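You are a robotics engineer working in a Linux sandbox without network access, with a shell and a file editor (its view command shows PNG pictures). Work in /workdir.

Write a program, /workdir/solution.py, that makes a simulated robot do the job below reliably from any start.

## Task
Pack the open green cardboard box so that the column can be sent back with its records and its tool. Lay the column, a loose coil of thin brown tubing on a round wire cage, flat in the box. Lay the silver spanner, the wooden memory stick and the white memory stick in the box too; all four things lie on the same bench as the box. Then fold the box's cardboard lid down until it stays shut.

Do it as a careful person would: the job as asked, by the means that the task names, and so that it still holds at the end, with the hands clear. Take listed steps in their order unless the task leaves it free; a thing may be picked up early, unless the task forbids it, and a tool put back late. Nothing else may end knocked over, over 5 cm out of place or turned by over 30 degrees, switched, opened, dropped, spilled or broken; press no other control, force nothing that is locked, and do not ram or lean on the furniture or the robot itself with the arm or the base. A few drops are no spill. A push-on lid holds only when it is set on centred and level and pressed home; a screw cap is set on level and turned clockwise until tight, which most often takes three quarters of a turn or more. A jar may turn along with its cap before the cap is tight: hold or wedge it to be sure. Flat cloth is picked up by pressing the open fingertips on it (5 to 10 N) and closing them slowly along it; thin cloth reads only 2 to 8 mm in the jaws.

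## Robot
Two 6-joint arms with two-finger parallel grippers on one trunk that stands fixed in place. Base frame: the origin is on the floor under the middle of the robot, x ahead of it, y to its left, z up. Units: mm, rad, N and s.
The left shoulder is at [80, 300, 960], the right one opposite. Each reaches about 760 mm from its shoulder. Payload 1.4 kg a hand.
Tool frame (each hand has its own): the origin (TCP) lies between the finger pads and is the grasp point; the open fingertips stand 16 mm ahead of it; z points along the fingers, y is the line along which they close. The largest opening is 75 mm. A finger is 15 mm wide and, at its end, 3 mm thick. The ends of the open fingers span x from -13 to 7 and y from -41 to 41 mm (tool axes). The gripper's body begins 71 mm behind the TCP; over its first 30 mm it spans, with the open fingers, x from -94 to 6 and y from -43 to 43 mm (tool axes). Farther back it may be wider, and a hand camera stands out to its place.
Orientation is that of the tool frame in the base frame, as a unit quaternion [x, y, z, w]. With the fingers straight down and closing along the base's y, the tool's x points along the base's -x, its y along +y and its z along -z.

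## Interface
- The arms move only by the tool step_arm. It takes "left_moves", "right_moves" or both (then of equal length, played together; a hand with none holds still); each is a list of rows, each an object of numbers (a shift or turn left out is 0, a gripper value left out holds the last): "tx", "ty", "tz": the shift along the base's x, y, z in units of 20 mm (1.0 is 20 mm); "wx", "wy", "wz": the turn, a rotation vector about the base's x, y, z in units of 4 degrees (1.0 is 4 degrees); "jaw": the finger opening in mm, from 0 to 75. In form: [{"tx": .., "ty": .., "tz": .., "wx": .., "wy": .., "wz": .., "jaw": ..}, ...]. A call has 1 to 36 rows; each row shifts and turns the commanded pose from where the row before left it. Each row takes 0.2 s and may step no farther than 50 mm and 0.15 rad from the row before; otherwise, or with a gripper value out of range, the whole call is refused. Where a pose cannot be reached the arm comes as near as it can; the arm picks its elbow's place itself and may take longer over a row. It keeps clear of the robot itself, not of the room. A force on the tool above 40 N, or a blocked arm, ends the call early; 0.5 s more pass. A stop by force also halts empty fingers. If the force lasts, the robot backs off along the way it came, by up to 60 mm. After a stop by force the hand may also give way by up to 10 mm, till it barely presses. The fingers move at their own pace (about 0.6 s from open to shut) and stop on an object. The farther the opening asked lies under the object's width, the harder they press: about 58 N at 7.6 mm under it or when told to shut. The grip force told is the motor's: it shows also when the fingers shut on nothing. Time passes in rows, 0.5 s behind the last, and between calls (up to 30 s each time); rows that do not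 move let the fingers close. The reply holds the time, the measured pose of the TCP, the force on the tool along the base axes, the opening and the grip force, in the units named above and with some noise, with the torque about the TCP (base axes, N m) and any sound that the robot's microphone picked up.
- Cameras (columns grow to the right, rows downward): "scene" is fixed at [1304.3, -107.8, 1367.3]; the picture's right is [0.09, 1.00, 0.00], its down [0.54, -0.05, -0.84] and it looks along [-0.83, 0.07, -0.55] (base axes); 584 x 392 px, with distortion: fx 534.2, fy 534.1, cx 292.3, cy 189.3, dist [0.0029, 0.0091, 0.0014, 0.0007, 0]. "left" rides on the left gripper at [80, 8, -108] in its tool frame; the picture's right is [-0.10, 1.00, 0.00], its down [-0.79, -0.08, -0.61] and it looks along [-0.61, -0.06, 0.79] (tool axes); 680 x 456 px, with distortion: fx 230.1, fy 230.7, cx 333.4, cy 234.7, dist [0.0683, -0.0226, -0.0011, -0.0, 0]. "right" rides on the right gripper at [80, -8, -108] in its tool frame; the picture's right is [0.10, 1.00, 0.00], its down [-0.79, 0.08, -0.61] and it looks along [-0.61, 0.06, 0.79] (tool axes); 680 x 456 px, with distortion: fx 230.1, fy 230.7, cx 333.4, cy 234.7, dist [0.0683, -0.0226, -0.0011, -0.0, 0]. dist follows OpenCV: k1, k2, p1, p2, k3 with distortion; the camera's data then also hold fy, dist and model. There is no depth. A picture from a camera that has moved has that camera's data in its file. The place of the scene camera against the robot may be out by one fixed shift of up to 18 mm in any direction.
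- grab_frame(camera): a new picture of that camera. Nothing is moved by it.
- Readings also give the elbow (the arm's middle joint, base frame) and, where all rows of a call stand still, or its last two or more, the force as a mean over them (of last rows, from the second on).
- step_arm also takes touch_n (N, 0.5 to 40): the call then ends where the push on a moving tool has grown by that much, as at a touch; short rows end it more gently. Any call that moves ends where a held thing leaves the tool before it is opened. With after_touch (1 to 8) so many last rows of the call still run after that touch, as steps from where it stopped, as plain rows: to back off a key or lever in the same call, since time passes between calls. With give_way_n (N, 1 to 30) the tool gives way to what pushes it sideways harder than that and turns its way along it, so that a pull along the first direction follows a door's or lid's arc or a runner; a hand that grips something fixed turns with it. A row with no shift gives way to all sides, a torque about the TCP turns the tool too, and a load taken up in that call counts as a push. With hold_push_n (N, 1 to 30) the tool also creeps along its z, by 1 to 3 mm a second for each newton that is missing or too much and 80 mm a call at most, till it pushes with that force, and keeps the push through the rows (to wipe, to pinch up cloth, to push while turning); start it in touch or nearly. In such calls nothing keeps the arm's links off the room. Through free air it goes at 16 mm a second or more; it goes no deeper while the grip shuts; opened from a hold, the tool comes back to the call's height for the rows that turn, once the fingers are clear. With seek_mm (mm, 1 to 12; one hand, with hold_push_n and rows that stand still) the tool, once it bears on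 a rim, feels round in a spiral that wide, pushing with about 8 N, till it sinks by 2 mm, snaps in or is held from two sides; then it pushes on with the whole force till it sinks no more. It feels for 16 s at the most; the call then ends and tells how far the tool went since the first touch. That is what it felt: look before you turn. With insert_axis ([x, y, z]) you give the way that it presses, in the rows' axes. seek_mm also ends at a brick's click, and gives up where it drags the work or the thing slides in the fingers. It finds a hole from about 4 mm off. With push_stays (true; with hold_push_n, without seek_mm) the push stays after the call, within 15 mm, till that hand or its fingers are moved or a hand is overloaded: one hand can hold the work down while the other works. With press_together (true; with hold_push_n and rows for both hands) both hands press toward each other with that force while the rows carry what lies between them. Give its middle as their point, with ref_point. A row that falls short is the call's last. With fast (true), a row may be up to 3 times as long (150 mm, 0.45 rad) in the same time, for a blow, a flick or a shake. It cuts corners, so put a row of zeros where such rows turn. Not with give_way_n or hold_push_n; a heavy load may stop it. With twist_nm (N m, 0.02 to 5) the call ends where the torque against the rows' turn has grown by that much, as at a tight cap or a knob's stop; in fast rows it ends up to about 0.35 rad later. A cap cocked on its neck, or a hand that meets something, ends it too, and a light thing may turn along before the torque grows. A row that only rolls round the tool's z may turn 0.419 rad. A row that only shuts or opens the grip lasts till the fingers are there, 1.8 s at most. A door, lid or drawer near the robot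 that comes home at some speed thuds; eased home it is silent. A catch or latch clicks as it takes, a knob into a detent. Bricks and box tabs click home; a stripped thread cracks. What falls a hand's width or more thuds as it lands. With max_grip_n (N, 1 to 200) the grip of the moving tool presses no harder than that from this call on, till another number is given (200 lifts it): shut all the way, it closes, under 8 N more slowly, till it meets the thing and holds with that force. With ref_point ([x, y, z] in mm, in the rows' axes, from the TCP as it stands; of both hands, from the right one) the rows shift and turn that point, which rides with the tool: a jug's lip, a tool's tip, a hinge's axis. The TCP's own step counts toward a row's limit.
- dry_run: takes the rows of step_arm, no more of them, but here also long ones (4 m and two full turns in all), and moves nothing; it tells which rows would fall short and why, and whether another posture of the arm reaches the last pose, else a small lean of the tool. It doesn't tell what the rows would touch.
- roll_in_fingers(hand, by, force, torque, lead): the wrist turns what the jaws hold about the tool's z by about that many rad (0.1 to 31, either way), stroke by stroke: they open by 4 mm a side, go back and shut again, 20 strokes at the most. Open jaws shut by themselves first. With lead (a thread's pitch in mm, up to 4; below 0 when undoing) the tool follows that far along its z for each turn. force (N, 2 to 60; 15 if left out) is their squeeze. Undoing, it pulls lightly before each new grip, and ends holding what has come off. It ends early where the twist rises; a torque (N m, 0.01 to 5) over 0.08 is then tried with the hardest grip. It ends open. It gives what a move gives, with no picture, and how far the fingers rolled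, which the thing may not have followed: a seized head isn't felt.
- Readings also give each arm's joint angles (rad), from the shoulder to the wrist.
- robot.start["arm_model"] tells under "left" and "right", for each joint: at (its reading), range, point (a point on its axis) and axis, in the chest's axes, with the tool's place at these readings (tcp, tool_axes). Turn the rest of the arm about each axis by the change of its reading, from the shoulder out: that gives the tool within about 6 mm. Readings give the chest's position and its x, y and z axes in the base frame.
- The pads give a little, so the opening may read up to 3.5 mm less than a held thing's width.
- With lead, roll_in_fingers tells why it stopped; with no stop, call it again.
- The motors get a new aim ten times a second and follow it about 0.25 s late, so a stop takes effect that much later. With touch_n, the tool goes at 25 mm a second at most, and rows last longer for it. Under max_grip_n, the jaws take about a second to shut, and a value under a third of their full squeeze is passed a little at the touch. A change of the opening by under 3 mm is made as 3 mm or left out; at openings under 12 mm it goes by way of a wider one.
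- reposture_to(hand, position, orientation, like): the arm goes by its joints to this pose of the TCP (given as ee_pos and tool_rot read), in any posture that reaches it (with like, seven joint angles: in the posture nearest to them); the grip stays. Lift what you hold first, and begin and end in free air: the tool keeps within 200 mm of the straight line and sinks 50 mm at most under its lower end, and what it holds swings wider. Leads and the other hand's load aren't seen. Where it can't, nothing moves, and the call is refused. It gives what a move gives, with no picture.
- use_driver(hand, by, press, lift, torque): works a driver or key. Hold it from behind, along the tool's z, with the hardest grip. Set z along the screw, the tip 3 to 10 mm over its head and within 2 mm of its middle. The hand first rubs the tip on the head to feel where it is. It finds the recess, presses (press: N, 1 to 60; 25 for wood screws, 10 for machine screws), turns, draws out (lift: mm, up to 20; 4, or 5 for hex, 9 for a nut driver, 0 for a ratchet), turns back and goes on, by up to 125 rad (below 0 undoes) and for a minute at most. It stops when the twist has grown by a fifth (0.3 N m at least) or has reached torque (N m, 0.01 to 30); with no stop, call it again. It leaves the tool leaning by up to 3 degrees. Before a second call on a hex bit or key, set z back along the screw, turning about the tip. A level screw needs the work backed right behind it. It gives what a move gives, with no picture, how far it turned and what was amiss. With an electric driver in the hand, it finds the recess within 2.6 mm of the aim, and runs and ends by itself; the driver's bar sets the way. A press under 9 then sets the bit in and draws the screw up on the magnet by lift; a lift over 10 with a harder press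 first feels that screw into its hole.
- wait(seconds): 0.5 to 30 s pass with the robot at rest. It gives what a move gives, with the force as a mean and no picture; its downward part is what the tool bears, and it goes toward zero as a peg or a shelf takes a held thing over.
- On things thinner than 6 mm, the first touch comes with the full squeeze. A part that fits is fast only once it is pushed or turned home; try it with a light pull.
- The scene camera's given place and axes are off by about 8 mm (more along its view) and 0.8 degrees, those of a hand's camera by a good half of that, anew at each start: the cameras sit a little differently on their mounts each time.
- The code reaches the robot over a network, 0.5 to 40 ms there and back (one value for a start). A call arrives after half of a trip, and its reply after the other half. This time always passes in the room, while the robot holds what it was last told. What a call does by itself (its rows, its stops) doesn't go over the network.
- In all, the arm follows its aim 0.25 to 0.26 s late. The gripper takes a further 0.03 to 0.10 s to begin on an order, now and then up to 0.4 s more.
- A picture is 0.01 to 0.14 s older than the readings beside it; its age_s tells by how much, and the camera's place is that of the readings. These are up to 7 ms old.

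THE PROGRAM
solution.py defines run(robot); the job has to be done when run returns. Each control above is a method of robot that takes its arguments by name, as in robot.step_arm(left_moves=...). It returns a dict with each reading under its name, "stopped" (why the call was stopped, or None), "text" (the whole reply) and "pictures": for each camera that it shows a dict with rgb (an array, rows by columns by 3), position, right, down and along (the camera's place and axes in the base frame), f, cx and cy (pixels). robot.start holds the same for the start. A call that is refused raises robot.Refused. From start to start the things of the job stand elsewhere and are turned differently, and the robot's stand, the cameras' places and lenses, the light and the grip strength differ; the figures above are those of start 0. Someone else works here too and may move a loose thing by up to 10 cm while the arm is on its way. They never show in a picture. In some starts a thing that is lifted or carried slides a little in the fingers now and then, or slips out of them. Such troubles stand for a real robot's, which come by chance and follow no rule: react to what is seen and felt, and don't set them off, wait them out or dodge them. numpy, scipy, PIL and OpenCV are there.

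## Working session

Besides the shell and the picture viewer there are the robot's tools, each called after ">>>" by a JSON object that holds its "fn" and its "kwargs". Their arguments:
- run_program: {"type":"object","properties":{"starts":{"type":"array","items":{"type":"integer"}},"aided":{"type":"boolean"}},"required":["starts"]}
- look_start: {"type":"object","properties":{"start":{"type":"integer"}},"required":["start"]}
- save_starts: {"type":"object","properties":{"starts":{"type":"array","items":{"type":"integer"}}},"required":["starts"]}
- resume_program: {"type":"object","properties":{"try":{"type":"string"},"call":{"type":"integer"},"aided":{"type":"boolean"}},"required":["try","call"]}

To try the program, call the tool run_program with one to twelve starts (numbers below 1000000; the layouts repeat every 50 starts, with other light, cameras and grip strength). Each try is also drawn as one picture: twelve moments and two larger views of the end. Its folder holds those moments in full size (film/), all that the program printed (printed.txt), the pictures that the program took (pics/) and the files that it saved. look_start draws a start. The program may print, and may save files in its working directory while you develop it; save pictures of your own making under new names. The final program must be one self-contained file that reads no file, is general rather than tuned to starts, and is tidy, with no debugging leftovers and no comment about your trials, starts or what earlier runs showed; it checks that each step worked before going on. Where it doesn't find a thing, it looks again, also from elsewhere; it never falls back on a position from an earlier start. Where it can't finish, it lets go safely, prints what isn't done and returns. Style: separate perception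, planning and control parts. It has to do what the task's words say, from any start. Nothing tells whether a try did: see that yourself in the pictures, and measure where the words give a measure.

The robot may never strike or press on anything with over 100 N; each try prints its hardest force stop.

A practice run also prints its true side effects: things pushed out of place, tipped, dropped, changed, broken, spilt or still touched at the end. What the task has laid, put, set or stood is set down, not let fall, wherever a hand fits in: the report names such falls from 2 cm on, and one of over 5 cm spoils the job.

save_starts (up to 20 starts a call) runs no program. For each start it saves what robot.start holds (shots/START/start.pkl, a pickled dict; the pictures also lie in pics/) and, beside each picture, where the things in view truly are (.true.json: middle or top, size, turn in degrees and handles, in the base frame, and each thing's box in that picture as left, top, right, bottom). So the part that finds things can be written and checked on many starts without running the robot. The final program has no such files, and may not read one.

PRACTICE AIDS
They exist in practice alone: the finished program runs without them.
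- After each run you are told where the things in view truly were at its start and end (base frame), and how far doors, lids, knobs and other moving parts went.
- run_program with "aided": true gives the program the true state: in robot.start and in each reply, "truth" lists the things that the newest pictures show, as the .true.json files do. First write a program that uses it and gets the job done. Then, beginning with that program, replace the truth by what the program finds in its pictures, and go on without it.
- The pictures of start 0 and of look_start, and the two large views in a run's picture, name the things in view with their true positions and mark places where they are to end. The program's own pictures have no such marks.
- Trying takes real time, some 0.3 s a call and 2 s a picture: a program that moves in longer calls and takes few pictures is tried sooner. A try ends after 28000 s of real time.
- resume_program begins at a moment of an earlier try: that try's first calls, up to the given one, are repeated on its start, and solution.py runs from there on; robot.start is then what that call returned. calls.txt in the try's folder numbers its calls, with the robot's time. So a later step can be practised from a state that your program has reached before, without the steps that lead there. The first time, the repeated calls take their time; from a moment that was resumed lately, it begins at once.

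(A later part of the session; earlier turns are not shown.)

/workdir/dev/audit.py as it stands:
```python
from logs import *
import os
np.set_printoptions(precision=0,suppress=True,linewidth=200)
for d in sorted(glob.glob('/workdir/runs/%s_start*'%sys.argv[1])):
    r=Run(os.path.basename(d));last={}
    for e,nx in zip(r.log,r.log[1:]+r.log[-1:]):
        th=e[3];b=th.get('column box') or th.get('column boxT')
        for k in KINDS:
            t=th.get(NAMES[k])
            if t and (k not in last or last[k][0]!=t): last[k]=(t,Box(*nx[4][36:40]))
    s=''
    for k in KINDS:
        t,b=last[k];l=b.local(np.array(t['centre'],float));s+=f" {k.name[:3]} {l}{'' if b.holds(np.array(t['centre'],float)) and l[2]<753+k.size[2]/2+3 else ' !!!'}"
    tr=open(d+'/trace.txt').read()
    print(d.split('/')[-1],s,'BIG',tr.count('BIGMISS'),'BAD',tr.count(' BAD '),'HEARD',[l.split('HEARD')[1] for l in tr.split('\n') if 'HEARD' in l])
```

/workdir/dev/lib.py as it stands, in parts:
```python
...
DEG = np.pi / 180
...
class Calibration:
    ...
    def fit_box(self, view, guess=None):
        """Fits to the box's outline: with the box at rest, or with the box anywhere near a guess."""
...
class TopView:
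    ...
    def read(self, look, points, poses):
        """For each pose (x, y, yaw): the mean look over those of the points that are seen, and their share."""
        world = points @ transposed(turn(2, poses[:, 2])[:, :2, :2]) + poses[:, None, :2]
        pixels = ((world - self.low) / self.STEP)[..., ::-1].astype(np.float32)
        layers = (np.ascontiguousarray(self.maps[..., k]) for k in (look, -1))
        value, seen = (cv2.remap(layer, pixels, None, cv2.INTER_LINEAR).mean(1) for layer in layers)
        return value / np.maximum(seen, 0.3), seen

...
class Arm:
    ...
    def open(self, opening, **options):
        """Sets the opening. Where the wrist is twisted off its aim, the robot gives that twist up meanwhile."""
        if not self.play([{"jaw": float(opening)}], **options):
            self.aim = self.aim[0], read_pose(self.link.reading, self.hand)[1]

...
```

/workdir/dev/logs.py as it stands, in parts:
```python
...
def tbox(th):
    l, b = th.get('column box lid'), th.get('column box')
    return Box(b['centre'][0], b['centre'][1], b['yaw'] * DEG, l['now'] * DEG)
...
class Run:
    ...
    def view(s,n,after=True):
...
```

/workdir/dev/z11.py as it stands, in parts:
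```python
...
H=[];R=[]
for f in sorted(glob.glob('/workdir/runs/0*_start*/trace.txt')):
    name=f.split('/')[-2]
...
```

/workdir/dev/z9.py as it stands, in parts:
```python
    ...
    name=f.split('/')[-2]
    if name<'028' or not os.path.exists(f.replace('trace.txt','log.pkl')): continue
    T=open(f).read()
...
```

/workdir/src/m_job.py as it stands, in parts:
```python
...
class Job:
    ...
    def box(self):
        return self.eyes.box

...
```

```bash
cd /workdir/dev; OMP_NUM_THREADS=1 python audit.py 050; grep -h -B12 -A6 SETBACK ../runs/050_start107/trace.txt | cut -c1-200; echo; grep -h -B12 -A6 SETBACK ../runs/050_start189/trace.txt | cut -c1-200
```

```text
050_start107  col [ 53.   7. 771.] spa [-59. -64. 757.] woo [-70. -10. 759.] whi [-87.  37. 758.] BIG 7 BAD 10 HEARD [' thud']
050_start124  col [ 52.   8. 771.] spa [-60. -46. 757.] woo [-80.  23. 759.] whi [ 64. -11. 758.] BIG 1 BAD 4 HEARD [' thud']
050_start136  col [ 42.   6. 771.] spa [-80. -26. 757.] woo [ 55.  19. 759.] whi [-116.   57.  758.] BIG 2 BAD 6 HEARD [' thud']
050_start158  col [ 46.   3. 771.] spa [-62. -21. 757.] woo [ 51.   1. 759.] whi [-101.  -10.  758.] BIG 3 BAD 5 HEARD [' thud']
050_start177  col [-42.  -7. 771.] spa [ 73. -21. 757.] woo [110.  18. 759.] whi [120. -26. 758.] BIG 0 BAD 4 HEARD [' thud']
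050_start182  col [ 56.   8. 771.] spa [-45. -18. 757.] woo [-100.  -24.  759.] whi [-107.   20.  758.] BIG 2 BAD 2 HEARD [' thud']
050_start185  col [ 34.  -5. 771.] spa [-79. -25. 757.] woo [ 46.  -7. 759.] whi [-105.   70.  758.] BIG 0 BAD 6 HEARD [' thud']
050_start186  col [ 40.  11. 771.] spa [-76. -53. 757.] woo [-91.   3. 759.] whi [-104.   51.  758.] BIG 0 BAD 8 HEARD [' thud']
050_start189  col [ 49.   3. 771.] spa [-65. -24. 757.] woo [ 44.   8. 759.] whi [-107.  -22.  758.] BIG 1 BAD 6 HEARD [' thud']
050_start232  col [ 34.  11. 771.] spa [-66. -16. 757.] woo [ 30.  21. 759.] whi [-109.   13.  758.] BIG 2 BAD 5 HEARD [' thud']
050_start282  col [ 45.   8. 771.] spa [-55. -21. 757.] woo [-91. -47. 759.] whi [-114.   23.  758.] BIG 1 BAD 4 HEARD [' thud']
050_start332  col [ 38.  10. 771.] spa [-68. -15. 757.] woo [ 21.  -1. 759.] whi [-103.   13.  758.] BIG 0 BAD 6 HEARD [' thud']
[  274 c143 p46]    BIGMISS right p [ 584.  -156.2  873.4] miss [ 9.9  2.9 11.1] F [2.6, 1.0, -2.1] jaw 56.3
[  278 c145 p46]    travel right p [ 724.1 -400.6  887.2] miss [2.4 0.  2.4] F [2.1, -1.0, 0.8] jaw 74.8 clear 60 8s
[  278 c147 p48]    fit right BAD n0 0.00 s0 err [ 0.7 -3.2 -0.3  0.3] off [ 0.6 -0.2  0.2  0.1  1.7  3.7] doubt 2.3
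[  278 c147 p48]    spot spanner ['r'] 0.87 [ 698.1 -407.1] err [ 4.3 -4.2] yaw -0
[  278 c147 p48]    plan_transfer 24+20 grasp [-35.6  42.6   0.9] 0.57 lay [-60.7 -65.5] [-120.3  -11.3    7.8]
[  285 c148 p48]    travel right p [ 681.7 -384.   809.3] miss [ 0.1 -1.9  4. ] F [-5.5, -0.5, 1.3] jaw 56.0 clear 41 6s
[  285 c150 p50]    fit right BAD n0 0.00 s0 err [ 0.7 -3.2 -0.3  0.3] off [ 0.6 -0.2  0.2  0.1  1.7  3.7] doubt 2.1
[  285 c150 p50]    is_there [-3.6  6.2 -0. ]
[  289 c153 p50]    settle right p [ 684.9 -386.6  773.7] miss [ 0.2 -0.6  0.9] F [-7.2, 0.7, 1.1] jaw 56.0
[  296 c156 p50]    touch_down right p [ 686.5 -387.2  768.4] miss [ 0.8 -0.4 12.5] F [-5.2, 0.8, 4.9] jaw 56.0
[  297 c157 p50]    open right p [ 694.9 -389.   772.1] miss [ 9.2 -2.3 16.2] F [-5.1, 0.9, 2.9] jaw 0.0
[  297 c157 p50]    grip right p [ 694.9 -389.   772.1] miss [ 9.2 -2.3 16.2] F [-5.1, 0.9, 2.9] jaw 0.0
[  297 c157 p50] SETBACK the fingers have missed the spanner
[  297 c157 p50] recover
[  306 c161 p50]    travel right p [ 341.2 -450.   971.3] miss [ 1.2 -0.   1.3] F [7.4, -2.6, 1.3] jaw 74.8 clear 103 5s
[  306 c161 p50] pack spanner
[  306 c163 p52]    fit left ok  n106 0.93 s4 err [ 0.5 -3.  -0.2  0. ] off [-0.5  0.3  0.4 -0.7 -1.4 -3.6] doubt 2.0
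[  306 c164 p53]    fit right ok  n45 1.10 s6 err [ 0.4 -2.8 -0.5  0.4] off [ 0.7 -0.2  0.3  0.2  1.6  3.7] doubt 2.3
[  306 c164 p53]    spot wooden memory stick ['s', 'l', 'r'] 0.54 [ 650. -255.] err [  4.5 -12.4] yaw 180

[  139 c74 p29]    fit right ok  n58 1.00 s8 err [1.2 0.7 0.8 0. ] off [-0.4  0.1  0.  -2.4 -2.1 -1.9] doubt 1.8
[  139 c74 p29]    spot spanner ['r'] 0.77 [ 493.5 -406.2] err [-5.4 -1.8] yaw 2
[  139 c74 p29]    plan_transfer 1+2 grasp [-1.6 -1.  -0.1] -0.24 lay [-84.7 -27. ] [70.2  0.2  4.2]
[  142 c75 p29]    travel right p [ 486.8 -404.7  804.9] miss [-0.8  0.9 -1.3] F [-7.5, 1.4, 1.5] jaw 50.0 clear 36 3s
[  142 c77 p31]    fit right ok  n51 1.00 s1 err [1.2 0.6 0.8 0.1] off [-0.4 -0.   0.  -2.4 -2.1 -1.9] doubt 1.9
[  142 c77 p31]    is_there None
[  144 c78 p31]    travel right p [ 482.6 -407.6  844.8] miss [0.7 0.4 0.9] F [0.3, 0.3, -2.2] jaw 75.0 clear 62 2s
[  144 c80 p33]    fit right ok  n56 0.98 s0 err [1.2 0.5 0.8 0.1] off [-0.4 -0.1  0.  -2.4 -2.1 -1.8] doubt 1.8
[  144 c80 p33]    spot spanner ['r'] 0.00 None 
[  149 c81 p33]    travel right p [ 543.8 -331.4  871. ] miss [ 2.6 -1.5  1.8] F [-1.8, 0.0, -1.9] jaw 75.0 clear 65 5s
[  149 c83 p35]    fit right BAD n0 0.00 s0 err [1.2 0.5 0.8 0. ] off [-0.4 -0.1  0.  -2.4 -2.1 -1.8] doubt 1.7
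[  149 c83 p35]    spot spanner ['r'] 0.00 None 
[  149 c83 p35] SETBACK the spanner is not where it was seen
[  149 c83 p35] recover
[  156 c84 p35]    travel right p [ 341.1 -450.2  972.2] miss [ 1.2 -0.2  2.1] F [5.7, -2.2, 1.2] jaw 75.0 clear 102 6s
[  156 c84 p35] pack spanner
[  156 c86 p37]    fit left ok  n81 0.94 s0 err [1.3 0.4 0.8 0. ] off [ 0.1 -0.5  0.1  3.3 -0.1  2.1] doubt 2.6
[  156 c87 p38]    fit right ok  n92 0.88 s0 err [1.3 0.3 0.8 0.1] off [-0.4 -0.1  0.1 -2.4 -2.1 -1.8] doubt 2.1
[  156 c87 p38]    spot wooden memory stick ['s', 'l', 'r'] 0.71 [ 406.6 -290.6] err [-3.  -2.5] yaw 1
```

```bash
cd /workdir/runs; python - <<'E'
import glob,collections
last=collections.defaultdict(list)
for d in sorted(glob.glob('0*_start*')):
    r,s=d.split('_start')
    if r>='035': last[int(s)%50].append(r+':'+s)
for k in range(40): print(k,*last[k])
E
du -sh /workdir/runs; df -h /workdir | tail -1
```

```text
0 036:150 038:150 038:300
1 036:151 040:201
2 036:152
3 036:153 038:153 038:253 038:303 043:303 049:303
4 036:154
5 036:155
6 036:156
7 035:107 040:157 043:107 050:107
8 035:108 040:158 050:158
9 036:159
10 036:160
11 036:161 038:211
12 036:162
13 038:163
14 038:164
15 038:165
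16 038:166
17 038:167
18 038:168
19 039:169
20 035:120 039:170
21 039:171
22 039:172
23 039:173
24 035:124 039:174 050:124
25 039:175
26 039:176
27 039:177 048:177 050:177
28 035:128 039:178
29 039:179 043:179 043:229
30 039:180
31 035:131 040:181
32 040:182 043:182 043:232 044:232 045:232 046:232 047:232 050:182 050:232 050:282 050:332
33 040:183
34 035:134 040:184
35 035:135 040:185 041:185 042:185 043:185 043:235 050:185
36 035:136 040:186 043:186 043:236 050:136 050:186
37 035:137 040:187
38 035:138 040:188
39 035:139 036:139 040:189 043:139 043:239 050:189
13G	/workdir/runs
/dev/vda        252G   15G   67G  19% /
```

>>> {"fn": "run_program", "kwargs": {"starts": [402,404,405,406,409,410,412,413,414,415,416,417], "aided": true}}

```text
start 402: the program ran to its end; ended at 434 s after 289 calls; force stops 0; side effects: none; picture: runs/051_start402/film.png
truly, at the start (base frame, mm): capillary column middle [446.0, 296.0, 767.0], turned 177.0 degrees; column box top [576.0, 3.0, 753.0], turned 90.0 degrees; wooden memory stick middle [453.0, -376.0, 755.0], turned 148.0 degrees; white memory stick middle [552.0, -211.0, 754.0], turned -160.0 degrees; 10 mm spanner middle [598.0, -327.0, 753.0], turned 41.0 degrees; column box lid middle [487.0, 3.0, 955.0], turned to 79.9 degrees (shut 0.0, open 100.0); column box middle [576.0, 3.0, 799.0], turned 90.0 degrees; headspace cap middle [805.0, -260.0, 821.0], turned -90.0 degrees
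truly, at the end (base frame, mm): column box lid middle [569.0, 6.0, 849.0], turned to -0.0 degrees (shut 0.0, open 100.0)
truly, parts that move: column box lid turns from 0 (shut) to 100 (open) degrees: 79.9 at the start, -0 to 92.6 on the way, -0 at the end; vortex switch turns from -10 (shut) to 10 (open) degrees: -10 at the start, -10 to -10 on the way, -10 at the end
The box is packed and shut.

start 404: the program ran to its end; ended at 439 s after 296 calls; force stops 0; side effects: none; picture: runs/051_start404/film.png
truly, at the start (base frame, mm): capillary column middle [601.0, 354.0, 767.0], turned 148.0 degrees; column box top [536.0, 37.0, 753.0], turned 34.0 degrees; wooden memory stick middle [511.0, -207.0, 755.0], turned 170.0 degrees; white memory stick middle [503.0, -376.0, 754.0], turned -88.0 degrees; 10 mm spanner middle [596.0, -297.0, 753.0], turned -113.0 degrees; column box lid middle [487.0, 111.0, 955.0], turned to 79.9 degrees (shut 0.0, open 100.0); column box middle [536.0, 37.0, 799.0], turned 34.0 degrees; headspace cap middle [805.0, -260.0, 821.0], turned -90.0 degrees; headspace cap middle [805.0, -364.0, 821.0], turned -90.0 degrees; headspace cap middle [813.0, -312.0, 821.0], turned -90.0 degrees; headspace vial middle [805.0, -260.0, 787.0], turned -90.0 degrees; headspace vial middle [805.0, -364.0, 787.0], turned -90.0 degrees; headspace vial middle [813.0, -312.0, 787.0], turned -90.0 degrees; vial cap middle [804.0, -200.0, 782.0], turned -90.0 degrees
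truly, at the end (base frame, mm): capillary column middle [560.0, 41.0, 771.0], turned -178.0 degrees; white memory stick middle [424.0, -18.0, 758.0], turned -72.0 degrees; column box lid middle [519.0, 20.0, 849.0], turned to -0.0 degrees (shut 0.0, open 100.0)
truly, parts that move: column box lid turns from 0 (shut) to 100 (open) degrees: 79.9 at the start, -0 to 79.9 on the way, -0 at the end; vortex switch turns from -10 (shut) to 10 (open) degrees: -10 at the start, -10 to -10 on the way, -10 at the end
Setback: the left arm was stopped in row 3 (left hand): the held thing left the tool; the commanded pose is now the measured one
The box is packed and shut.

start 405: the program ran to its end; ended at 448 s after 290 calls; force stops 0; side effects: none; picture: runs/051_start405/film.png
truly, at the start (base frame, mm): capillary column middle [635.0, 443.0, 767.0], turned 63.0 degrees; column box top [572.0, 24.0, 753.0], turned 155.0 degrees; wooden memory stick middle [451.0, -184.0, 755.0], turned -49.0 degrees; white memory stick middle [488.0, -349.0, 754.0], turned 45.0 degrees; 10 mm spanner middle [625.0, -307.0, 753.0], turned -45.0 degrees; column box lid middle [534.0, -56.0, 955.0], turned to 79.9 degrees (shut 0.0, open 100.0); column box middle [572.0, 24.0, 799.0], turned 155.0 degrees
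truly, at the end (base frame, mm): capillary column middle [611.0, -9.0, 771.0], turned 90.0 degrees; column box lid middle [565.0, 15.0, 849.0], turned to -0.0 degrees (shut 0.0, open 100.0); microfibre cloth middle [563.0, -762.0, 753.0], its own corners [[464.0, -660.0, 753.0], [459.0, -854.0, 753.0], [655.0, -861.0, 753.0], [660.0, -666.0, 754.0]], 100% lying open
truly, parts that move: column box lid turns from 0 (shut) to 100 (open) degrees: 79.9 at the start, -0 to 96.5 on the way, -0 at the end
Setback: the right arm was stopped in row 3 (right hand): the held thing left the tool; the commanded pose is now the measured one
The box is packed and shut.

start 406: the program ran to its end; ended at 400 s after 283 calls; force stops 0; side effects: none; picture: runs/051_start406/film.png
truly, at the start (base frame, mm): capillary column middle [592.0, 341.0, 767.0], turned -60.0 degrees; column box top [507.0, 1.0, 753.0], turned 74.0 degrees; wooden memory stick middle [562.0, -213.0, 755.0], turned 68.0 degrees; white memory stick middle [435.0, -388.0, 754.0], turned 45.0 degrees; 10 mm spanner middle [593.0, -333.0, 753.0], turned 160.0 degrees; column box lid middle [422.0, 26.0, 955.0], turned to 79.9 degrees (shut 0.0, open 100.0); column box middle [507.0, 1.0, 799.0], turned 74.0 degrees; headspace cap middle [805.0, -260.0, 821.0], turned -90.0 degrees; headspace cap middle [805.0, -364.0, 821.0], turned -90.0 degrees; headspace cap middle [813.0, -312.0, 821.0], turned -90.0 degrees; headspace vial middle [805.0, -260.0, 787.0], turned -90.0 degrees; headspace vial middle [805.0, -364.0, 787.0], turned -90.0 degrees; headspace vial middle [813.0, -312.0, 787.0], turned -90.0 degrees; vial cap middle [804.0, -200.0, 782.0], turned -90.0 degrees
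truly, at the end (base frame, mm): capillary column middle [499.0, 47.0, 771.0], turned -10.0 degrees; column box top [493.0, 3.0, 753.0], turned 75.0 degrees; white memory stick middle [491.0, -107.0, 758.0], turned 163.0 degrees; column box lid middle [493.0, 3.0, 849.0], turned to -0.0 degrees (shut 0.0, open 100.0)
truly, parts that move: column box lid turns from 0 (shut) to 100 (open) degrees: 79.9 at the start, -0 to 79.9 on the way, -0 at the end; vortex switch turns from -10 (shut) to 10 (open) degrees: -10 at the start, -10 to -10 on the way, -10 at the end
The box is packed and shut.

start 409: the program ran to its end; ended at 307 s after 219 calls; force stops 0; side effects: none; picture: runs/051_start409/film.png
truly, at the start (base frame, mm): capillary column middle [444.0, 303.0, 767.0], turned 14.0 degrees; column box top [555.0, -19.0, 753.0], turned -16.0 degrees; wooden memory stick middle [518.0, -220.0, 755.0], turned -167.0 degrees; white memory stick middle [389.0, -392.0, 754.0], turned -130.0 degrees; 10 mm spanner middle [538.0, -360.0, 753.0], turned 61.0 degrees; column box lid middle [580.0, 66.0, 955.0], turned to 79.9 degrees (shut 0.0, open 100.0); column box middle [555.0, -19.0, 799.0], turned -16.0 degrees; headspace cap middle [805.0, -260.0, 821.0], turned -90.0 degrees; headspace cap middle [805.0, -364.0, 821.0], turned -90.0 degrees; headspace cap middle [813.0, -312.0, 821.0], turned -90.0 degrees; headspace vial middle [805.0, -260.0, 787.0], turned -90.0 degrees; headspace vial middle [805.0, -364.0, 787.0], turned -90.0 degrees; headspace vial middle [813.0, -312.0, 787.0], turned -90.0 degrees; vial cap middle [804.0, -200.0, 782.0], turned -90.0 degrees; vial cap middle [804.0, -143.0, 782.0], turned -90.0 degrees
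truly, at the end (base frame, mm): capillary column middle [606.0, -30.0, 771.0], turned 2.0 degrees; white memory stick middle [443.0, -27.0, 758.0], turned -107.0 degrees; column box lid middle [554.0, -19.0, 849.0], turned to -0.0 degrees (shut 0.0, open 100.0)
truly, parts that move: column box lid turns from 0 (shut) to 100 (open) degrees: 79.9 at the start, -0 to 95.9 on the way, -0 at the end
The box is packed and shut.

start 410: the program ran to its end; ended at 424 s after 293 calls; force stops 0; side effects: none; picture: runs/051_start410/film.png
truly, at the start (base frame, mm): capillary column middle [596.0, 324.0, 767.0], turned 129.0 degrees; column box top [522.0, -20.0, 753.0], turned 87.0 degrees; wooden memory stick middle [493.0, -283.0, 755.0], turned -64.0 degrees; white memory stick middle [502.0, -233.0, 754.0], turned -81.0 degrees; 10 mm spanner middle [547.0, -362.0, 753.0], turned 159.0 degrees; column box lid middle [433.0, -15.0, 955.0], turned to 79.9 degrees (shut 0.0, open 100.0); column box middle [522.0, -20.0, 799.0], turned 87.0 degrees; headspace cap middle [805.0, -310.0, 821.0], turned -90.0 degrees; headspace vial middle [805.0, -310.0, 787.0], turned -90.0 degrees; vial cap middle [804.0, -250.0, 782.0], turned -90.0 degrees; headspace cap middle [813.0, -362.0, 821.0], turned -90.0 degrees; sample vial middle [804.0, -250.0, 768.0], turned -90.0 degrees; headspace vial middle [813.0, -362.0, 787.0], turned -90.0 degrees; vial cap middle [804.0, -193.0, 782.0], turned -90.0 degrees; headspace vial middle [805.0, -414.0, 787.0], turned -90.0 degrees; sample vial middle [804.0, -193.0, 768.0], turned -90.0 degrees
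truly, at the end (base frame, mm): capillary column middle [511.0, 18.0, 771.0], turned 44.0 degrees; wooden memory stick middle [562.0, -131.0, 759.0], turned -11.0 degrees; 10 mm spanner middle [515.0, -115.0, 757.0], turned -140.0 degrees; column box lid middle [517.0, -31.0, 849.0], turned to -0.0 degrees (shut 0.0, open 100.0)
truly, parts that move: column box lid turns from 0 (shut) to 100 (open) degrees: 79.9 at the start, -0 to 89.3 on the way, -0 at the end
The box is packed and shut.

start 412: the program ran to its end; ended at 373 s after 254 calls; force stops 0; side effects: none; picture: runs/051_start412/film.png
truly, at the start (base frame, mm): capillary column middle [422.0, 391.0, 767.0], turned -129.0 degrees; column box top [557.0, 28.0, 753.0], turned 3.0 degrees; wooden memory stick middle [368.0, -300.0, 755.0], turned 99.0 degrees; white memory stick middle [329.0, -245.0, 754.0], turned 179.0 degrees; 10 mm spanner middle [549.0, -309.0, 753.0], turned 152.0 degrees; column box lid middle [552.0, 117.0, 955.0], turned to 79.9 degrees (shut 0.0, open 100.0); column box middle [557.0, 28.0, 799.0], turned 3.0 degrees; headspace cap middle [755.0, -260.0, 821.0], turned -90.0 degrees; headspace cap middle [755.0, -364.0, 821.0], turned -90.0 degrees; headspace cap middle [763.0, -312.0, 821.0], turned -90.0 degrees; headspace vial middle [755.0, -260.0, 787.0], turned -90.0 degrees; headspace vial middle [755.0, -364.0, 787.0], turned -90.0 degrees; headspace vial middle [763.0, -312.0, 787.0], turned -90.0 degrees; vial cap middle [754.0, -200.0, 782.0], turned -90.0 degrees; vial cap middle [754.0, -143.0, 782.0], turned -90.0 degrees; lab beaker middle [765.0, -450.0, 797.0], turned -90.0 degrees
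truly, at the end (base frame, mm): capillary column middle [580.0, 21.0, 771.0], turned -104.0 degrees; column box top [535.0, 15.0, 753.0], turned 3.0 degrees; wooden memory stick middle [430.0, 70.0, 759.0], turned 93.0 degrees; 10 mm spanner middle [469.0, -11.0, 757.0], turned -85.0 degrees; column box lid middle [535.0, 15.0, 849.0], turned to -0.0 degrees (shut 0.0, open 100.0); microfibre cloth middle [463.0, -812.0, 753.0], its own corners [[364.0, -710.0, 753.0], [359.0, -904.0, 753.0], [555.0, -911.0, 753.0], [560.0, -716.0, 754.0]], 100% lying open
truly, parts that move: column box lid turns from 0 (shut) to 100 (open) degrees: 79.9 at the start, -0 to 96.9 on the way, -0 at the end
The box is packed and shut.

start 413: the program ran to its end; ended at 424 s after 304 calls; force stops 0; side effects: none; picture: runs/051_start413/film.png
truly, at the start (base frame, mm): capillary column middle [587.0, 331.0, 767.0], turned 174.0 degrees; column box top [613.0, 43.0, 753.0], turned 82.0 degrees; wooden memory stick middle [422.0, -183.0, 755.0], turned 93.0 degrees; white memory stick middle [472.0, -334.0, 754.0], turned 87.0 degrees; 10 mm spanner middle [592.0, -328.0, 753.0], turned -172.0 degrees; column box lid middle [525.0, 56.0, 955.0], turned to 79.9 degrees (shut 0.0, open 100.0); headspace cap middle [805.0, -314.0, 821.0], turned -90.0 degrees; column box middle [613.0, 43.0, 799.0], turned 82.0 degrees; headspace vial middle [805.0, -314.0, 787.0], turned -90.0 degrees; headspace cap middle [813.0, -262.0, 821.0], turned -90.0 degrees; headspace cap middle [805.0, -210.0, 821.0], turned -90.0 degrees; headspace vial middle [813.0, -262.0, 787.0], turned -90.0 degrees; headspace vial middle [805.0, -210.0, 787.0], turned -90.0 degrees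; lab beaker middle [815.0, -400.0, 797.0], turned -90.0 degrees; vial cap middle [804.0, -150.0, 782.0], turned -90.0 degrees
truly, at the end (base frame, mm): capillary column middle [620.0, 83.0, 771.0], turned -71.0 degrees; white memory stick middle [602.0, -62.0, 758.0], turned 148.0 degrees; column box lid middle [620.0, 45.0, 849.0], turned to -0.0 degrees (shut 0.0, open 100.0); microfibre cloth middle [513.0, -762.0, 753.0], its own corners [[414.0, -660.0, 753.0], [409.0, -854.0, 753.0], [605.0, -861.0, 753.0], [610.0, -666.0, 754.0]], 100% lying open
truly, parts that move: column box lid turns from 0 (shut) to 100 (open) degrees: 79.9 at the start, -0 to 82.7 on the way, -0 at the end; vortex switch turns from -10 (shut) to 10 (open) degrees: -10 at the start, -10 to -10 on the way, -10 at the end
The box is packed and shut.

start 414: the program ran to its end; ended at 389 s after 274 calls; force stops 0; side effects: none; picture: runs/051_start414/film.png
truly, at the start (base frame, mm): capillary column middle [579.0, 309.0, 767.0], turned 117.0 degrees; column box top [572.0, -31.0, 753.0], turned 81.0 degrees; wooden memory stick middle [395.0, -245.0, 755.0], turned 172.0 degrees; white memory stick middle [421.0, -317.0, 754.0], turned 2.0 degrees; 10 mm spanner middle [589.0, -318.0, 753.0], turned -7.0 degrees; column box lid middle [484.0, -18.0, 955.0], turned to 79.9 degrees (shut 0.0, open 100.0); column box middle [572.0, -31.0, 799.0], turned 81.0 degrees; headspace cap middle [805.0, -260.0, 821.0], turned -90.0 degrees; headspace cap middle [805.0, -364.0, 821.0], turned -90.0 degrees; headspace cap middle [813.0, -312.0, 821.0], turned -90.0 degrees; headspace vial middle [805.0, -260.0, 787.0], turned -90.0 degrees; headspace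 vial middle [805.0, -364.0, 787.0], turned -90.0 degrees; headspace vial middle [813.0, -312.0, 787.0], turned -90.0 degrees; vial cap middle [804.0, -200.0, 782.0], turned -90.0 degrees; sample vial middle [804.0, -200.0, 768.0], turned -90.0 degrees; vial cap middle [804.0, -143.0, 782.0], turned -90.0 degrees
truly, at the end (base frame, mm): column box lid middle [547.0, -32.0, 849.0], turned to -0.0 degrees (shut 0.0, open 100.0)
truly, parts that move: column box lid turns from 0 (shut) to 100 (open) degrees: 79.9 at the start, -0 to 95.1 on the way, -0 at the end
The box is packed and shut.

start 415: the program ran to its end; ended at 478 s after 317 calls; force stops 0; side effects: none; picture: runs/051_start415/film.png
truly, at the start (base frame, mm): capillary column middle [514.0, 442.0, 767.0], turned -169.0 degrees; column box top [596.0, 44.0, 753.0], turned 173.0 degrees; wooden memory stick middle [448.0, -292.0, 755.0], turned 53.0 degrees; white memory stick middle [388.0, -212.0, 754.0], turned -101.0 degrees; 10 mm spanner middle [540.0, -306.0, 753.0], turned -119.0 degrees; column box lid middle [585.0, -44.0, 955.0], turned to 79.9 degrees (shut 0.0, open 100.0); column box middle [596.0, 44.0, 799.0], turned 173.0 degrees; headspace cap middle [805.0, -314.0, 821.0], turned -90.0 degrees; headspace vial middle [805.0, -314.0, 787.0], turned -90.0 degrees; headspace cap middle [805.0, -210.0, 821.0], turned -90.0 degrees; headspace cap middle [813.0, -262.0, 821.0], turned -90.0 degrees; headspace vial middle [805.0, -210.0, 787.0], turned -90.0 degrees; headspace vial middle [813.0, -262.0, 787.0], turned -90.0 degrees; lab beaker middle [815.0, -400.0, 797.0], turned -90.0 degrees; vial cap middle [804.0, -150.0, 782.0], turned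 -90.0 degrees
truly, at the end (base frame, mm): capillary column middle [617.0, 27.0, 771.0], turned 125.0 degrees; column box top [591.0, 33.0, 753.0], turned 173.0 degrees; wooden memory stick middle [608.0, 38.0, 759.0], turned 118.0 degrees; white memory stick middle [648.0, 1.0, 758.0], turned -128.0 degrees; 10 mm spanner middle [503.0, 60.0, 757.0], turned -87.0 degrees; column box lid middle [591.0, 33.0, 849.0], turned to -0.0 degrees (shut 0.0, open 100.0); microfibre cloth middle [513.0, -762.0, 753.0], its own corners [[414.0, -660.0, 753.0], [409.0, -854.0, 753.0], [605.0, -861.0, 753.0], [610.0, -666.0, 754.0]], 100% lying open
truly, parts that move: column box lid turns from 0 (shut) to 100 (open) degrees: 79.9 at the start, -0 to 96.9 on the way, -0 at the end
Setback: the right arm was stopped in row 2 (right hand): the held thing left the tool; the commanded pose is now the measured one
The box is packed and shut.

start 416: the program ran to its end; ended at 424 s after 267 calls; force stops 0; side effects: none; picture: runs/051_start416/film.png
truly, at the start (base frame, mm): capillary column middle [605.0, 337.0, 767.0], turned 171.0 degrees; column box top [591.0, -100.0, 753.0], turned -134.0 degrees; wooden memory stick middle [491.0, -413.0, 755.0], turned -138.0 degrees; white memory stick middle [403.0, -440.0, 754.0], turned 94.0 degrees; 10 mm spanner middle [586.0, -439.0, 753.0], turned 60.0 degrees; column box lid middle [655.0, -162.0, 955.0], turned to 79.9 degrees (shut 0.0, open 100.0); column box middle [591.0, -100.0, 799.0], turned -134.0 degrees; headspace cap middle [805.0, -310.0, 821.0], turned -90.0 degrees; headspace vial middle [805.0, -310.0, 787.0], turned -90.0 degrees; vial cap middle [804.0, -250.0, 782.0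], turned -90.0 degrees; headspace cap middle [813.0, -362.0, 821.0], turned -90.0 degrees; headspace cap middle [805.0, -414.0, 821.0], turned -90.0 degrees; headspace vial middle [813.0, -362.0, 787.0], turned -90.0 degrees; vial cap middle [804.0, -193.0, 782.0], turned -90.0 degrees; headspace vial middle [805.0, -414.0, 787.0], turned -90.0 degrees; vial cap middle [804.0, -150.0, 782.0], turned -90.0 degrees
truly, at the end (base frame, mm): capillary column middle [625.0, -78.0, 771.0], turned -172.0 degrees; wooden memory stick middle [555.0, -217.0, 759.0], turned -41.0 degrees; 10 mm spanner middle [510.0, -160.0, 757.0], turned 169.0 degrees; column box lid middle [594.0, -117.0, 849.0], turned to -0.0 degrees (shut 0.0, open 100.0)
truly, parts that move: column box lid turns from 0 (shut) to 100 (open) degrees: 79.9 at the start, -0 to 79.9 on the way, -0 at the end
The box is packed and shut.

start 417: the program ran to its end; ended at 414 s after 276 calls; force stops 0; side effects: none; picture: runs/051_start417/film.png
truly, at the start (base frame, mm): capillary column middle [424.0, 383.0, 767.0], turned -12.0 degrees; column box top [538.0, 69.0, 753.0], turned 88.0 degrees; wooden memory stick middle [335.0, -201.0, 755.0], turned 160.0 degrees; white memory stick middle [505.0, -194.0, 754.0], turned 88.0 degrees; 10 mm spanner middle [503.0, -323.0, 753.0], turned -111.0 degrees; column box lid middle [449.0, 71.0, 955.0], turned to 79.9 degrees (shut 0.0, open 100.0); column box middle [538.0, 69.0, 799.0], turned 88.0 degrees; headspace cap middle [755.0, -314.0, 821.0], turned -90.0 degrees; headspace vial middle [755.0, -314.0, 787.0], turned -90.0 degrees; headspace cap middle [763.0, -262.0, 821.0], turned -90.0 degrees; headspace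 cap middle [755.0, -210.0, 821.0], turned -90.0 degrees; headspace vial middle [763.0, -262.0, 787.0], turned -90.0 degrees; headspace vial middle [755.0, -210.0, 787.0], turned -90.0 degrees; lab beaker middle [765.0, -400.0, 797.0], turned -90.0 degrees; vial cap middle [754.0, -150.0, 782.0], turned -90.0 degrees; sample vial middle [754.0, -150.0, 768.0], turned -90.0 degrees
truly, at the end (base frame, mm): capillary column middle [531.0, 119.0, 771.0], turned 72.0 degrees; column box top [538.0, 69.0, 753.0], turned 87.0 degrees; white memory stick middle [603.0, 11.0, 758.0], turned -117.0 degrees; 10 mm spanner middle [554.0, -20.0, 757.0], turned 147.0 degrees; column box lid middle [538.0, 69.0, 849.0], turned to -0.0 degrees (shut 0.0, open 100.0); microfibre cloth middle [463.0, -762.0, 753.0], its own corners [[364.0, -660.0, 753.0], [359.0, -854.0, 753.0], [555.0, -861.0, 753.0], [560.0, -666.0, 754.0]], 100% lying open
truly, parts that move: column box lid turns from 0 (shut) to 100 (open) degrees: 79.9 at the start, -0 to 97.5 on the way, -0 at the end; right key slides from 0 (shut) to 3 (open) mm: -0 at the start, -0 to -0 on the way, -0 at the end
The box is packed and shut.
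```

```bash
cd /workdir/dev; OMP_NUM_THREADS=1 python audit.py 051; sed -i "s/if name<'028'/if name<sys.argv[1]/" z9.py; OMP_NUM_THREADS=1 python z9.py 050
```

```text
051_start402  col [ 46.   7. 771.] spa [-68. -69. 757.] woo [-99.  -4. 759.] whi [-70.  46. 758.] BIG 2 BAD 3 HEARD [' thud']
051_start404  col [ 50.  -1. 771.] spa [-53. -13. 757.] woo [-101.  -52.  759.] whi [-96.  24. 758.] BIG 2 BAD 8 HEARD [' thud']
051_start405  col [-55.   4. 771.] spa [ 64. -47. 757.] woo [ 67.  15. 759.] whi [ 76.  73. 758.] BIG 3 BAD 9 HEARD [' thud']
051_start406  col [ 44.   6. 771.] spa [-63. -20. 757.] woo [ 27.  -1. 759.] whi [-106.  -28.  758.] BIG 1 BAD 8 HEARD [' thud']
051_start409  col [ 51.   6. 771.] spa [-62. -16. 757.] woo [ 37.   6. 759.] whi [-105.  -39.  758.] BIG 0 BAD 1 HEARD [' thud']
051_start410  col [ 52.   9. 771.] spa [-81.  -1. 757.] woo [-95. -49. 759.] whi [-68.  59. 758.] BIG 0 BAD 6 HEARD [' thud']
051_start412  col [ 48.   5. 771.] spa [-65. -21. 757.] woo [-99.  62. 759.] whi [-108.  -32.  758.] BIG 1 BAD 4 HEARD [' thud']
051_start413  col [ 35.   7. 771.] spa [-75. -24. 757.] woo [ 17.   2. 759.] whi [-111.    4.  758.] BIG 2 BAD 5 HEARD [' thud']
051_start414  col [ 47.   5. 771.] spa [-80. -20. 757.] woo [ 26.  -3. 759.] whi [-110.   17.  758.] BIG 0 BAD 10 HEARD [' thud']
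051_start415  col [-27.   4. 771.] spa [ 90. -15. 757.] woo [-17.  -6. 759.] whi [-61.  26. 758.] BIG 0 BAD 9 HEARD [' thud']
051_start416  col [-48.  -4. 771.] spa [ 91. -30. 757.] woo [100.  42. 759.] whi [-35. -18. 758.] BIG 2 BAD 6 HEARD [' thud']
051_start417  col [ 49.  10. 771.] spa [-88. -20. 757.] woo [-103.   51.  759.] whi [-55. -67. 758.] BIG 0 BAD 4 HEARD [' thud']
051_start402 thud-settle -6 of 14 moved [-1.  0.] yaw 90.0  3 [-0.91, -0.37, 14.6, -0.23, -0.38, -0.24, 26.12, -0.38, 10.74, 0.48, -0.2, 0.0, 18.76]
24 (array([-6,  2,  3]), array([ 1, 21,  2])) [0.  0.7 2. ] [14.1 15.1 15.1 17.3 18.4 24.  25.  25.6]
```

```bash
cd /workdir; sed -n '/shut_lid/,$p' runs/051_start402/trace.txt | cut -c1-220; tail -32 runs/051_start402/calls.txt | cut -c1-200; ls runs/051_start402/film
```

```text
[  397 c260 p86] shut_lid
[  397 c261 p87] swing_lid 0.10471975511965978
[  397 c261 p87]    plan_swing 3 [-0.91, -0.37, 14.6, -0.23, -0.38, -0.24, 26.12, -0.38, 10.74, 0.48, -0.2, 0.0, 18.76]
[  397 c261 p87]    plan_swing 3 [0.91, 0.42, 16.21, -2.85, 0.35, 0.02, 29.44, 0.38, 12.1, -3.45, 0.22, -0.0, 19.55]
[  397 c261 p87]    PATH ends 5 22 min 5 mid 29 len 445 cpu 1.4
[  407 c265 p87]    travel right p [ 427.5 -181.6 1029.1] miss [ 1.6 -1.7  3.4] F [2.6, -1.0, 1.3] jaw 28.7 clear 29 10s
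[  407 c267 p89]    fit right BAD n58 0.89 s47 err [0.6 0.2 0.3 4.4] off [ 0.3  0.1  0.1  3.7  1.2 -0.7] doubt 1.7
[  409 c268 p89]    travel right p [ 422.5 -174.1 1041.7] miss [0.4 0.  1.6] F [5.1, -2.2, 1.9] jaw 28.7 clear 22 1s
[  418 c276 p89] HEARD thud
[  425 c282 p89]    settle right p [ 650.9 -135.8  871.1] miss [0.1 0.7 1.3] F [-6.1, 0.2, 2.2] jaw 19.7
[  434 c288 p90]    travel right p [ 339.7 -448.6  971.1] miss [-0.3  1.4  1.2] F [2.6, -0.7, 0.2] jaw 75.0 clear 102 5s
[  434 c289 p91] real 1421s cpu 271s
258 397.1 s step_arm
259 397.1 s grab_frame
260 397.4 s grab_frame
261 397.5 s grab_frame
262 402.2 s step_arm
263 403.5 s step_arm
264 404.6 s step_arm
265 407.4 s step_arm
266 407.5 s grab_frame
267 407.5 s grab_frame
268 408.8 s step_arm
269 409.7 s step_arm
270 411.0 s step_arm
271 411.9 s step_arm
272 412.6 s step_arm
273 413.7 s step_arm
274 415.0 s step_arm
275 416.3 s step_arm
276 417.6 s step_arm
277 418.8 s step_arm
278 420.2 s step_arm
279 421.5 s step_arm
280 422.8 s step_arm
281 423.9 s step_arm
282 424.6 s step_arm
283 425.6 s step_arm
284 426.9 s step_arm
285 427.8 s step_arm
286 428.6 s step_arm
287 428.6 s grab_frame
288 433.7 s step_arm
289 433.7 s grab_frame
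00_0s.png
01_31s.png
02_100s.png
03_133s.png
04_201s.png
05_242s.png
06_289s.png
07_310s.png
08_343s.png
09_380s.png
10_398s.png
11_434s.png
```

```bash
cd /workdir; grep -n "fit \|swing\|slide_leg" runs/051_start402/trace.txt | cut -c1-150 | sed -n 1,200p | awk '{print}' | tail -52; cd dev; cat > z12.py <<'E'
from logs import *
import re,os
np.set_printoptions(precision=1,suppress=True,linewidth=200)
H=[]
for f in sorted(glob.glob('/workdir/runs/0*_start*/trace.txt')):
    name=f.split('/')[-2]
    if name[:3]<sys.argv[1] or not os.path.exists(f.replace('trace.txt','log.pkl')): continue
    T=open(f).read()
    if 'shut_lid' not in T: continue
    L=T[T.index('shut_lid'):].split('\n')
    fits=[l for l in L if 'fit left' in l or 'fit right' in l]
    if not fits: continue
    l=fits[0]; e=np.array(l.split('err [')[1].split(']')[0].split(),float)
    H.append(e)
    if abs(e[3])>1.5 or 'BAD' in l: print(name,l[:100])
H=np.array(H);print(len(H),np.percentile(np.abs(H),[50,90,100],axis=0))
E
OMP_NUM_THREADS=1 python z12.py 035
```

```text
4:[    5 c5 p3]    fit left ok  n54 0.96 s1 err [-3.   0.5 -0.6  0.9] off [-0.  -0.1 -0.1 -3.4 -0.3  0.3] doubt 3.9
5:[    5 c5 p3]    fit right ok  n67 0.99 s1 err [-0.5  0.6 -0.4  0.9] off [ 0.   0.1  0.1  2.8  0.4 -0.6] doubt 3.5
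7:[   10 c8 p5]    fit left ok  n191 1.00 s3 err [ 0.4 -0.1 -0.5  0.7] off [-0.1 -0.3 -0.3 -3.  -0.4 -0.1] doubt 1.8
9:[   14 c11 p7]    fit left ok  n156 0.98 s1 err [ 0.5 -0.3 -0.5  0.9] off [ 0.  -0.4 -0.3 -3.1 -0.4  0. ] doubt 1.6
12:[   21 c15 p9]    fit right ok  n152 0.97 s4 err [ 1.4  0.3 -0.4  0.6] off [-0.  -0.2 -0.   3.6  1.  -0.3] doubt 1.8
14:[   31 c19 p11]    fit right ok  n85 0.97 s5 err [ 1.5 -0.3 -0.4  0.6] off [ 0.  -0.4  0.3  3.4  1.1 -0.3] doubt 1.8
20:[   37 c23 p14]    fit left ok  n148 0.98 s7 err [ 1.4 -0.2 -0.4  0.6] off [ 0.2 -0.4 -0.3 -3.  -0.1  0.2] doubt 2.3
21:[   37 c24 p15]    fit right ok  n125 0.86 s8 err [ 1.1 -0.4 -0.5  0.5] off [-0.  -0.5  0.6  3.3  0.8 -0.4] doubt 2.1
27:[   52 c27 p17]    fit right ok  n52 1.00 s1 err [ 1.1 -0.2 -0.5  0.8] off [-0.  -0.5  0.5  3.4  0.8 -0.4] doubt 1.9
30:[   52 c29 p19]    fit left ok  n149 0.99 s2 err [ 1.  -0.3 -0.4  0.7] off [ 0.2 -0.4 -0.3 -3.   0.   0.2] doubt 2.2
31:[   52 c30 p20]    fit right ok  n49 1.02 s0 err [ 1.  -0.2 -0.4  0.7] off [-0.  -0.5  0.5  3.4  0.8 -0.4] doubt 2.0
37:[   52 c30 p20] swing_lid 1.710422666954443
38:[   52 c30 p20]    plan_swing 2 [0.96, -0.74, 16.4, -0.37, 0.14, 0.17, 20.23, -0.75, 20.55, -0.41, 0.01, -0.0, 14.87]
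39:[   52 c30 p20]    plan_swing 2 [-1.0, 0.97, 21.53, -2.73, -0.0, 0.0, 15.13, 0.98, 15.83, -2.82, 0.0, -0.0, 15.01]
41:[   89 c33 p22]    fit right ok  n86 0.98 s1 err [ 1.1 -0.3 -0.4  0.7] off [-0.1 -0.5  0.4  3.3  0.9 -0.4] doubt 1.6
45:[  102 c46 p23] slide_leg left [547.   12.8 109.6  98. ]
48:[  113 c51 p25]    fit left ok  n99 0.97 s12 err [ 0.9 -0.7  0.2  0.9] off [-0.1 -0.5  0.2 -3.5 -0.2 -0.2] doubt 1.5
58:[  133 c66 p28]    fit left ok  n64 0.98 s2 err [0.3 0.4 0.1 0.4] off [-0.2 -0.4  0.2 -3.5 -0.2 -0.2] doubt 1.6
62:[  136 c69 p30]    fit left ok  n35 0.80 s0 err [0.2 0.3 0.1 0.4] off [-0.2 -0.4  0.2 -3.4 -0.2 -0.2] doubt 1.8
71:[  151 c80 p33]    fit left ok  n37 1.00 s2 err [ 0.3  0.  -0.   0.3] off [-0.1 -0.4  0.3 -3.4 -0.3 -0.2] doubt 1.5
80:[  167 c95 p35]    fit left ok  n49 0.96 s3 err [ 0.4 -0.  -0.   0.4] off [-0.1 -0.3  0.3 -3.2 -0.4 -0.1] doubt 1.5
83:[  167 c97 p37]    fit left ok  n50 0.98 s1 err [ 0.5  0.  -0.   0.5] off [-0.1 -0.2  0.3 -3.2 -0.4 -0.1] doubt 1.6
84:[  167 c98 p38]    fit right ok  n96 0.98 s4 err [ 0.4 -0.1 -0.1  0.3] off [ 0.1 -0.4  0.6  3.5  0.7 -0.4] doubt 2.0
90:[  167 c98 p38] slide_leg left [534.4  17.9  91.4  91.9]
92:[  201 c101 p40]    fit left ok  n54 0.86 s6 err [0.1 0.6 0.1 0.4] off [-0.1 -0.1  0.3 -3.4 -0.4 -0.1] doubt 1.4
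99:[  212 c110 p41] slide_leg right [524.4  22.9  73.9  91.9]
102:[  223 c115 p43]    fit right ok  n50 1.25 s3 err [ 0.3  0.9 -0.3  0.1] off [-0.1 -0.2  0.6  3.6  0.7 -0.8] doubt 1.7
113:[  242 c131 p46]    fit right ok  n69 0.99 s1 err [ 0.1 -0.4  0.4  0.1] off [-0.1 -0.2  0.6  3.6  0.8 -0.8] doubt 1.8
117:[  246 c134 p48]    fit right ok  n76 0.99 s1 err [ 0.2 -0.5  0.4  0. ] off [-0.1 -0.2  0.6  3.6  0.9 -0.8] doubt 1.7
120:[  247 c137 p50]    fit right ok  n69 0.99 s3 err [ 0.1 -0.2  0.4  0.1] off [-0.1 -0.1  0.6  3.5  0.9 -0.7] doubt 1.7
124:[  251 c140 p52]    fit right ok  n61 1.00 s3 err [ 0.2 -0.3  0.3  0.1] off [-0.  -0.1  0.6  3.5  0.8 -0.8] doubt 1.8
134:[  272 c152 p55]    fit right ok  n65 0.98 s3 err [ 0.  -0.3  0.3  0.1] off [-0.1 -0.1  0.7  3.6  0.9 -0.9] doubt 1.4
142:[  289 c168 p57]    fit right ok  n76 0.97 s7 err [ 0.3 -0.5  0.4  0.1] off [ 0.  -0.   0.6  3.7  1.  -0.8] doubt 1.3
145:[  289 c170 p59]    fit left ok  n82 0.98 s3 err [ 0.1 -0.3  0.3  0. ] off [-0.1 -0.1  0.3 -3.4 -0.2 -0.1] doubt 2.2
146:[  289 c171 p60]    fit right ok  n77 0.97 s2 err [ 0.3 -0.5  0.4  0. ] off [ 0.   0.   0.5  3.8  1.  -0.8] doubt 1.3
153:[  298 c174 p62]    fit right ok  n33 0.94 s5 err [-0.  -0.4  0.3 -0.1] off [ 0.   0.   0.3  3.8  0.9 -0.7] doubt 1.7
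157:[  301 c177 p64]    fit right ok  n46 0.98 s2 err [-0.2 -0.5  0.2 -0. ] off [ 0.1 -0.   0.3  3.8  0.8 -0.7] doubt 1.7
166:[  315 c189 p67]    fit right ok  n66 0.99 s6 err [-0.3 -0.   0.2  0.1] off [ 0.  -0.1  0.4  3.8  1.1 -0.8] doubt 1.3
172:[  329 c202 p69]    fit right ok  n62 0.98 s19 err [-0.9  0.6 -0.5  0.2] off [ 0.2  0.   0.1  4.2  1.1 -0.7] doubt 1.3
175:[  329 c204 p71]    fit left ok  n82 0.99 s1 err [-0.4  0.4 -0.4  0.1] off [-0.1 -0.   0.2 -3.5 -0.1 -0.1] doubt 2.2
176:[  329 c205 p72]    fit right ok  n62 0.98 s4 err [-0.1  0.3 -0.3  0.1] off [ 0.2  0.1  0.1  4.3  1.2 -0.7] doubt 1.3
182:[  343 c209 p74]    fit right BAD n22 1.00 s2 err [ 0.1  0.2 -0.4  0.1] off [ 0.2  0.1  0.1  4.3  1.2 -0.7] doubt 1.5
186:[  346 c212 p76]    fit right BAD n7 1.00 s11 err [ 0.3  0.2 -0.4  0.1] off [ 0.2  0.1  0.1  4.3  1.2 -0.7] doubt 1.5
196:[  362 c226 p79]    fit right ok  n78 1.00 s3 err [ 0.2  0.5 -0.4  0.1] off [ 0.2 -0.   0.1  4.2  1.3 -0.7] doubt 1.2
203:[  380 c244 p81]    fit right ok  n69 0.99 s3 err [ 0.3  0.2 -0.4 -0.1] off [ 0.2  0.   0.1  4.1  1.3 -0.8] doubt 1.3
206:[  380 c245 p82] slide_leg right [570.6   6.3  89.3  91. ]
208:[  384 c248 p84]    fit right ok  n107 1.00 s6 err [ 0.3 -0.1 -0.4  0.2] off [ 0.3  0.1  0.1  3.7  1.2 -0.7] doubt 1.4
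216:[  397 c261 p87] swing_lid 0.10471975511965978
217:[  397 c261 p87]    plan_swing 3 [-0.91, -0.37, 14.6, -0.23, -0.38, -0.24, 26.12, -0.38, 10.74, 0.48, -0.2, 0.0, 18.76]
218:[  397 c261 p87]    plan_swing 3 [0.91, 0.42, 16.21, -2.85, 0.35, 0.02, 29.44, 0.38, 12.1, -3.45, 0.22, -0.0, 19.55]
221:[  407 c267 p89]    fit right BAD n58 0.89 s47 err [0.6 0.2 0.3 4.4] off [ 0.3  0.1  0.1  3.7  1.2 -0.7] doubt 1.7
035_start128 [  266 c191 p68]    fit right BAD n3 0.50 s6 err [-2.3  3.7 -0.4  0.1] off [ 0.2  0.4 -0.3  0.8  1.3
035_start135 [  269 c196 p67]    fit right BAD n15 1.00 s1 err [0.7 2.8 0.7 0.1] off [ 0.1  0.9 -0.8 -3.8  1.6  1
036_start151 [  360 c258 p77]    fit right BAD n16 1.00 s1 err [ 2.6  2.7 -0.   0.4] off [ 0.1  0.7 -0.2  0.1  0.
036_start159 [  263 c199 p71]    fit right BAD n12 1.00 s1 err [-1.1  0.8 -0.7 -0.1] off [-0.1  0.5 -0.  -0.1  1.
038_start163 [  468 c320 p91]    fit right BAD n10 1.00 s2 err [ 1.8  0.9 -0.1  0.2] off [-0.2  0.5  0.1  1.7  0.
038_start164 [  369 c259 p81]    fit right BAD n9 1.00 s7 err [0.2 1.5 0.1 1. ] off [-0.1  0.3 -0.2  4.   0.3 -2.
038_start167 [  360 c255 p77]    fit right BAD n21 1.00 s5 err [ 1.6 -1.  -0.   0.8] off [-0.   0.4 -0.6 -0.1  0.
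038_start211 [  253 c180 p66]    fit right BAD n10 1.00 s4 err [-0.9 -0.9 -0.5  0.1] off [ 0.3  0.6  0.4 -1.3  1.
040_start182 [  364 c257 p81]    fit right BAD n18 1.00 s1 err [-0.3 -2.3 -0.1  0.5] off [ 0.2  0.1 -1.6 -5.   2.
050_start185 [  311 c204 p68]    fit right BAD n17 1.00 s2 err [-2.   2.7  0.3  0.2] off [ 0.4  0.7 -0.5 -4.1  1.
051_start402 [  407 c267 p89]    fit right BAD n58 0.89 s47 err [0.6 0.2 0.3 4.4] off [ 0.3  0.1  0.1  3.7  1.2 -
051_start412 [  343 c229 p71]    fit right BAD n24 0.89 s3 err [-2.5 -1.5  0.3  0.4] off [-0.1  0.8 -0.4  0.5 -0.
051_start415 [  447 c293 p93]    fit right BAD n18 1.00 s0 err [-0.5  1.5 -0.3 -0. ] off [-0.2  0.3 -0.5 -1.3 -0.
94 [[1.1 1.5 0.3 0.2]
 [2.4 3.6 0.6 0.5]
 [3.5 7.9 1.1 4.4]]
```

```bash
cd /workdir/dev; cat > z13.py <<'E'
from logs import *
np.set_printoptions(precision=1,suppress=True,linewidth=200)
r=Run(sys.argv[1]);ims=[]
for n in map(int,sys.argv[2:]):
    v=r.view(n,after=False);C=r.E.calibration;t=tbox(r.th)
    print(n,v.camera,'true lid',t.lid/DEG,'before',C.box.lid/DEG,'sd',np.sqrt(C.cov[39,39])/DEG)
    for g in (None,C.box,replace(C.box,lid=t.lid)):
        f=C.fit_box(v,g);print('   ',f.count,round(f.share,2),round(f.surprise),f.box.lid/DEG)
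E
OMP_NUM_THREADS=1 python z13.py 051_start402 83 84 85 86 87 88 89; python logs.py 051_start402 85 86 88 89
```

```text
83 scene true lid 91.0 before 91.04936004129307 sd 0.28591154813994163
    212 0.92 0 91.0761033467364
    214 0.93 0 91.09483709719267
    214 0.93 0 91.09558811786985
84 right true lid 91.0 before 91.0761033467364 sd 0.2681884736945487
    107 1.0 6 91.19503996316777
    100 1.0 3 91.29684466880748
    100 1.0 3 91.2964516815631
85 scene true lid 91.5 before 91.19503996316777 sd 0.36499693108361064
    10 0.05 1 90.88635474370811
    157 0.77 4 95.60441471946298
    146 0.72 4 94.8375776503933
86 scene true lid 91.5 before 95.64884105028838 sd 0.5704347351924327
    162 0.79 0 95.77382603326473
    147 0.71 0 95.18971457218483
    143 0.69 0 94.62942395942639
87 scene true lid 91.5 before 95.77382603326473 sd 0.42291532560092887
    158 0.76 0 95.81496724327688
    160 0.77 0 95.6476789597909
    155 0.75 0 93.6441727863324
88 scene true lid 91.5 before 95.81496724327688 sd 0.38333193798915954
    188 0.82 0 95.91946874091828
    177 0.77 0 94.854849197587
    178 0.78 0 94.94579513141947
89 right true lid 91.5 before 95.91946874091828 sd 0.3639042804607849
    58 0.89 47 93.25303549434935
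    71 0.97 3 91.50403313471836
    71 0.97 3 91.50149592016031
```

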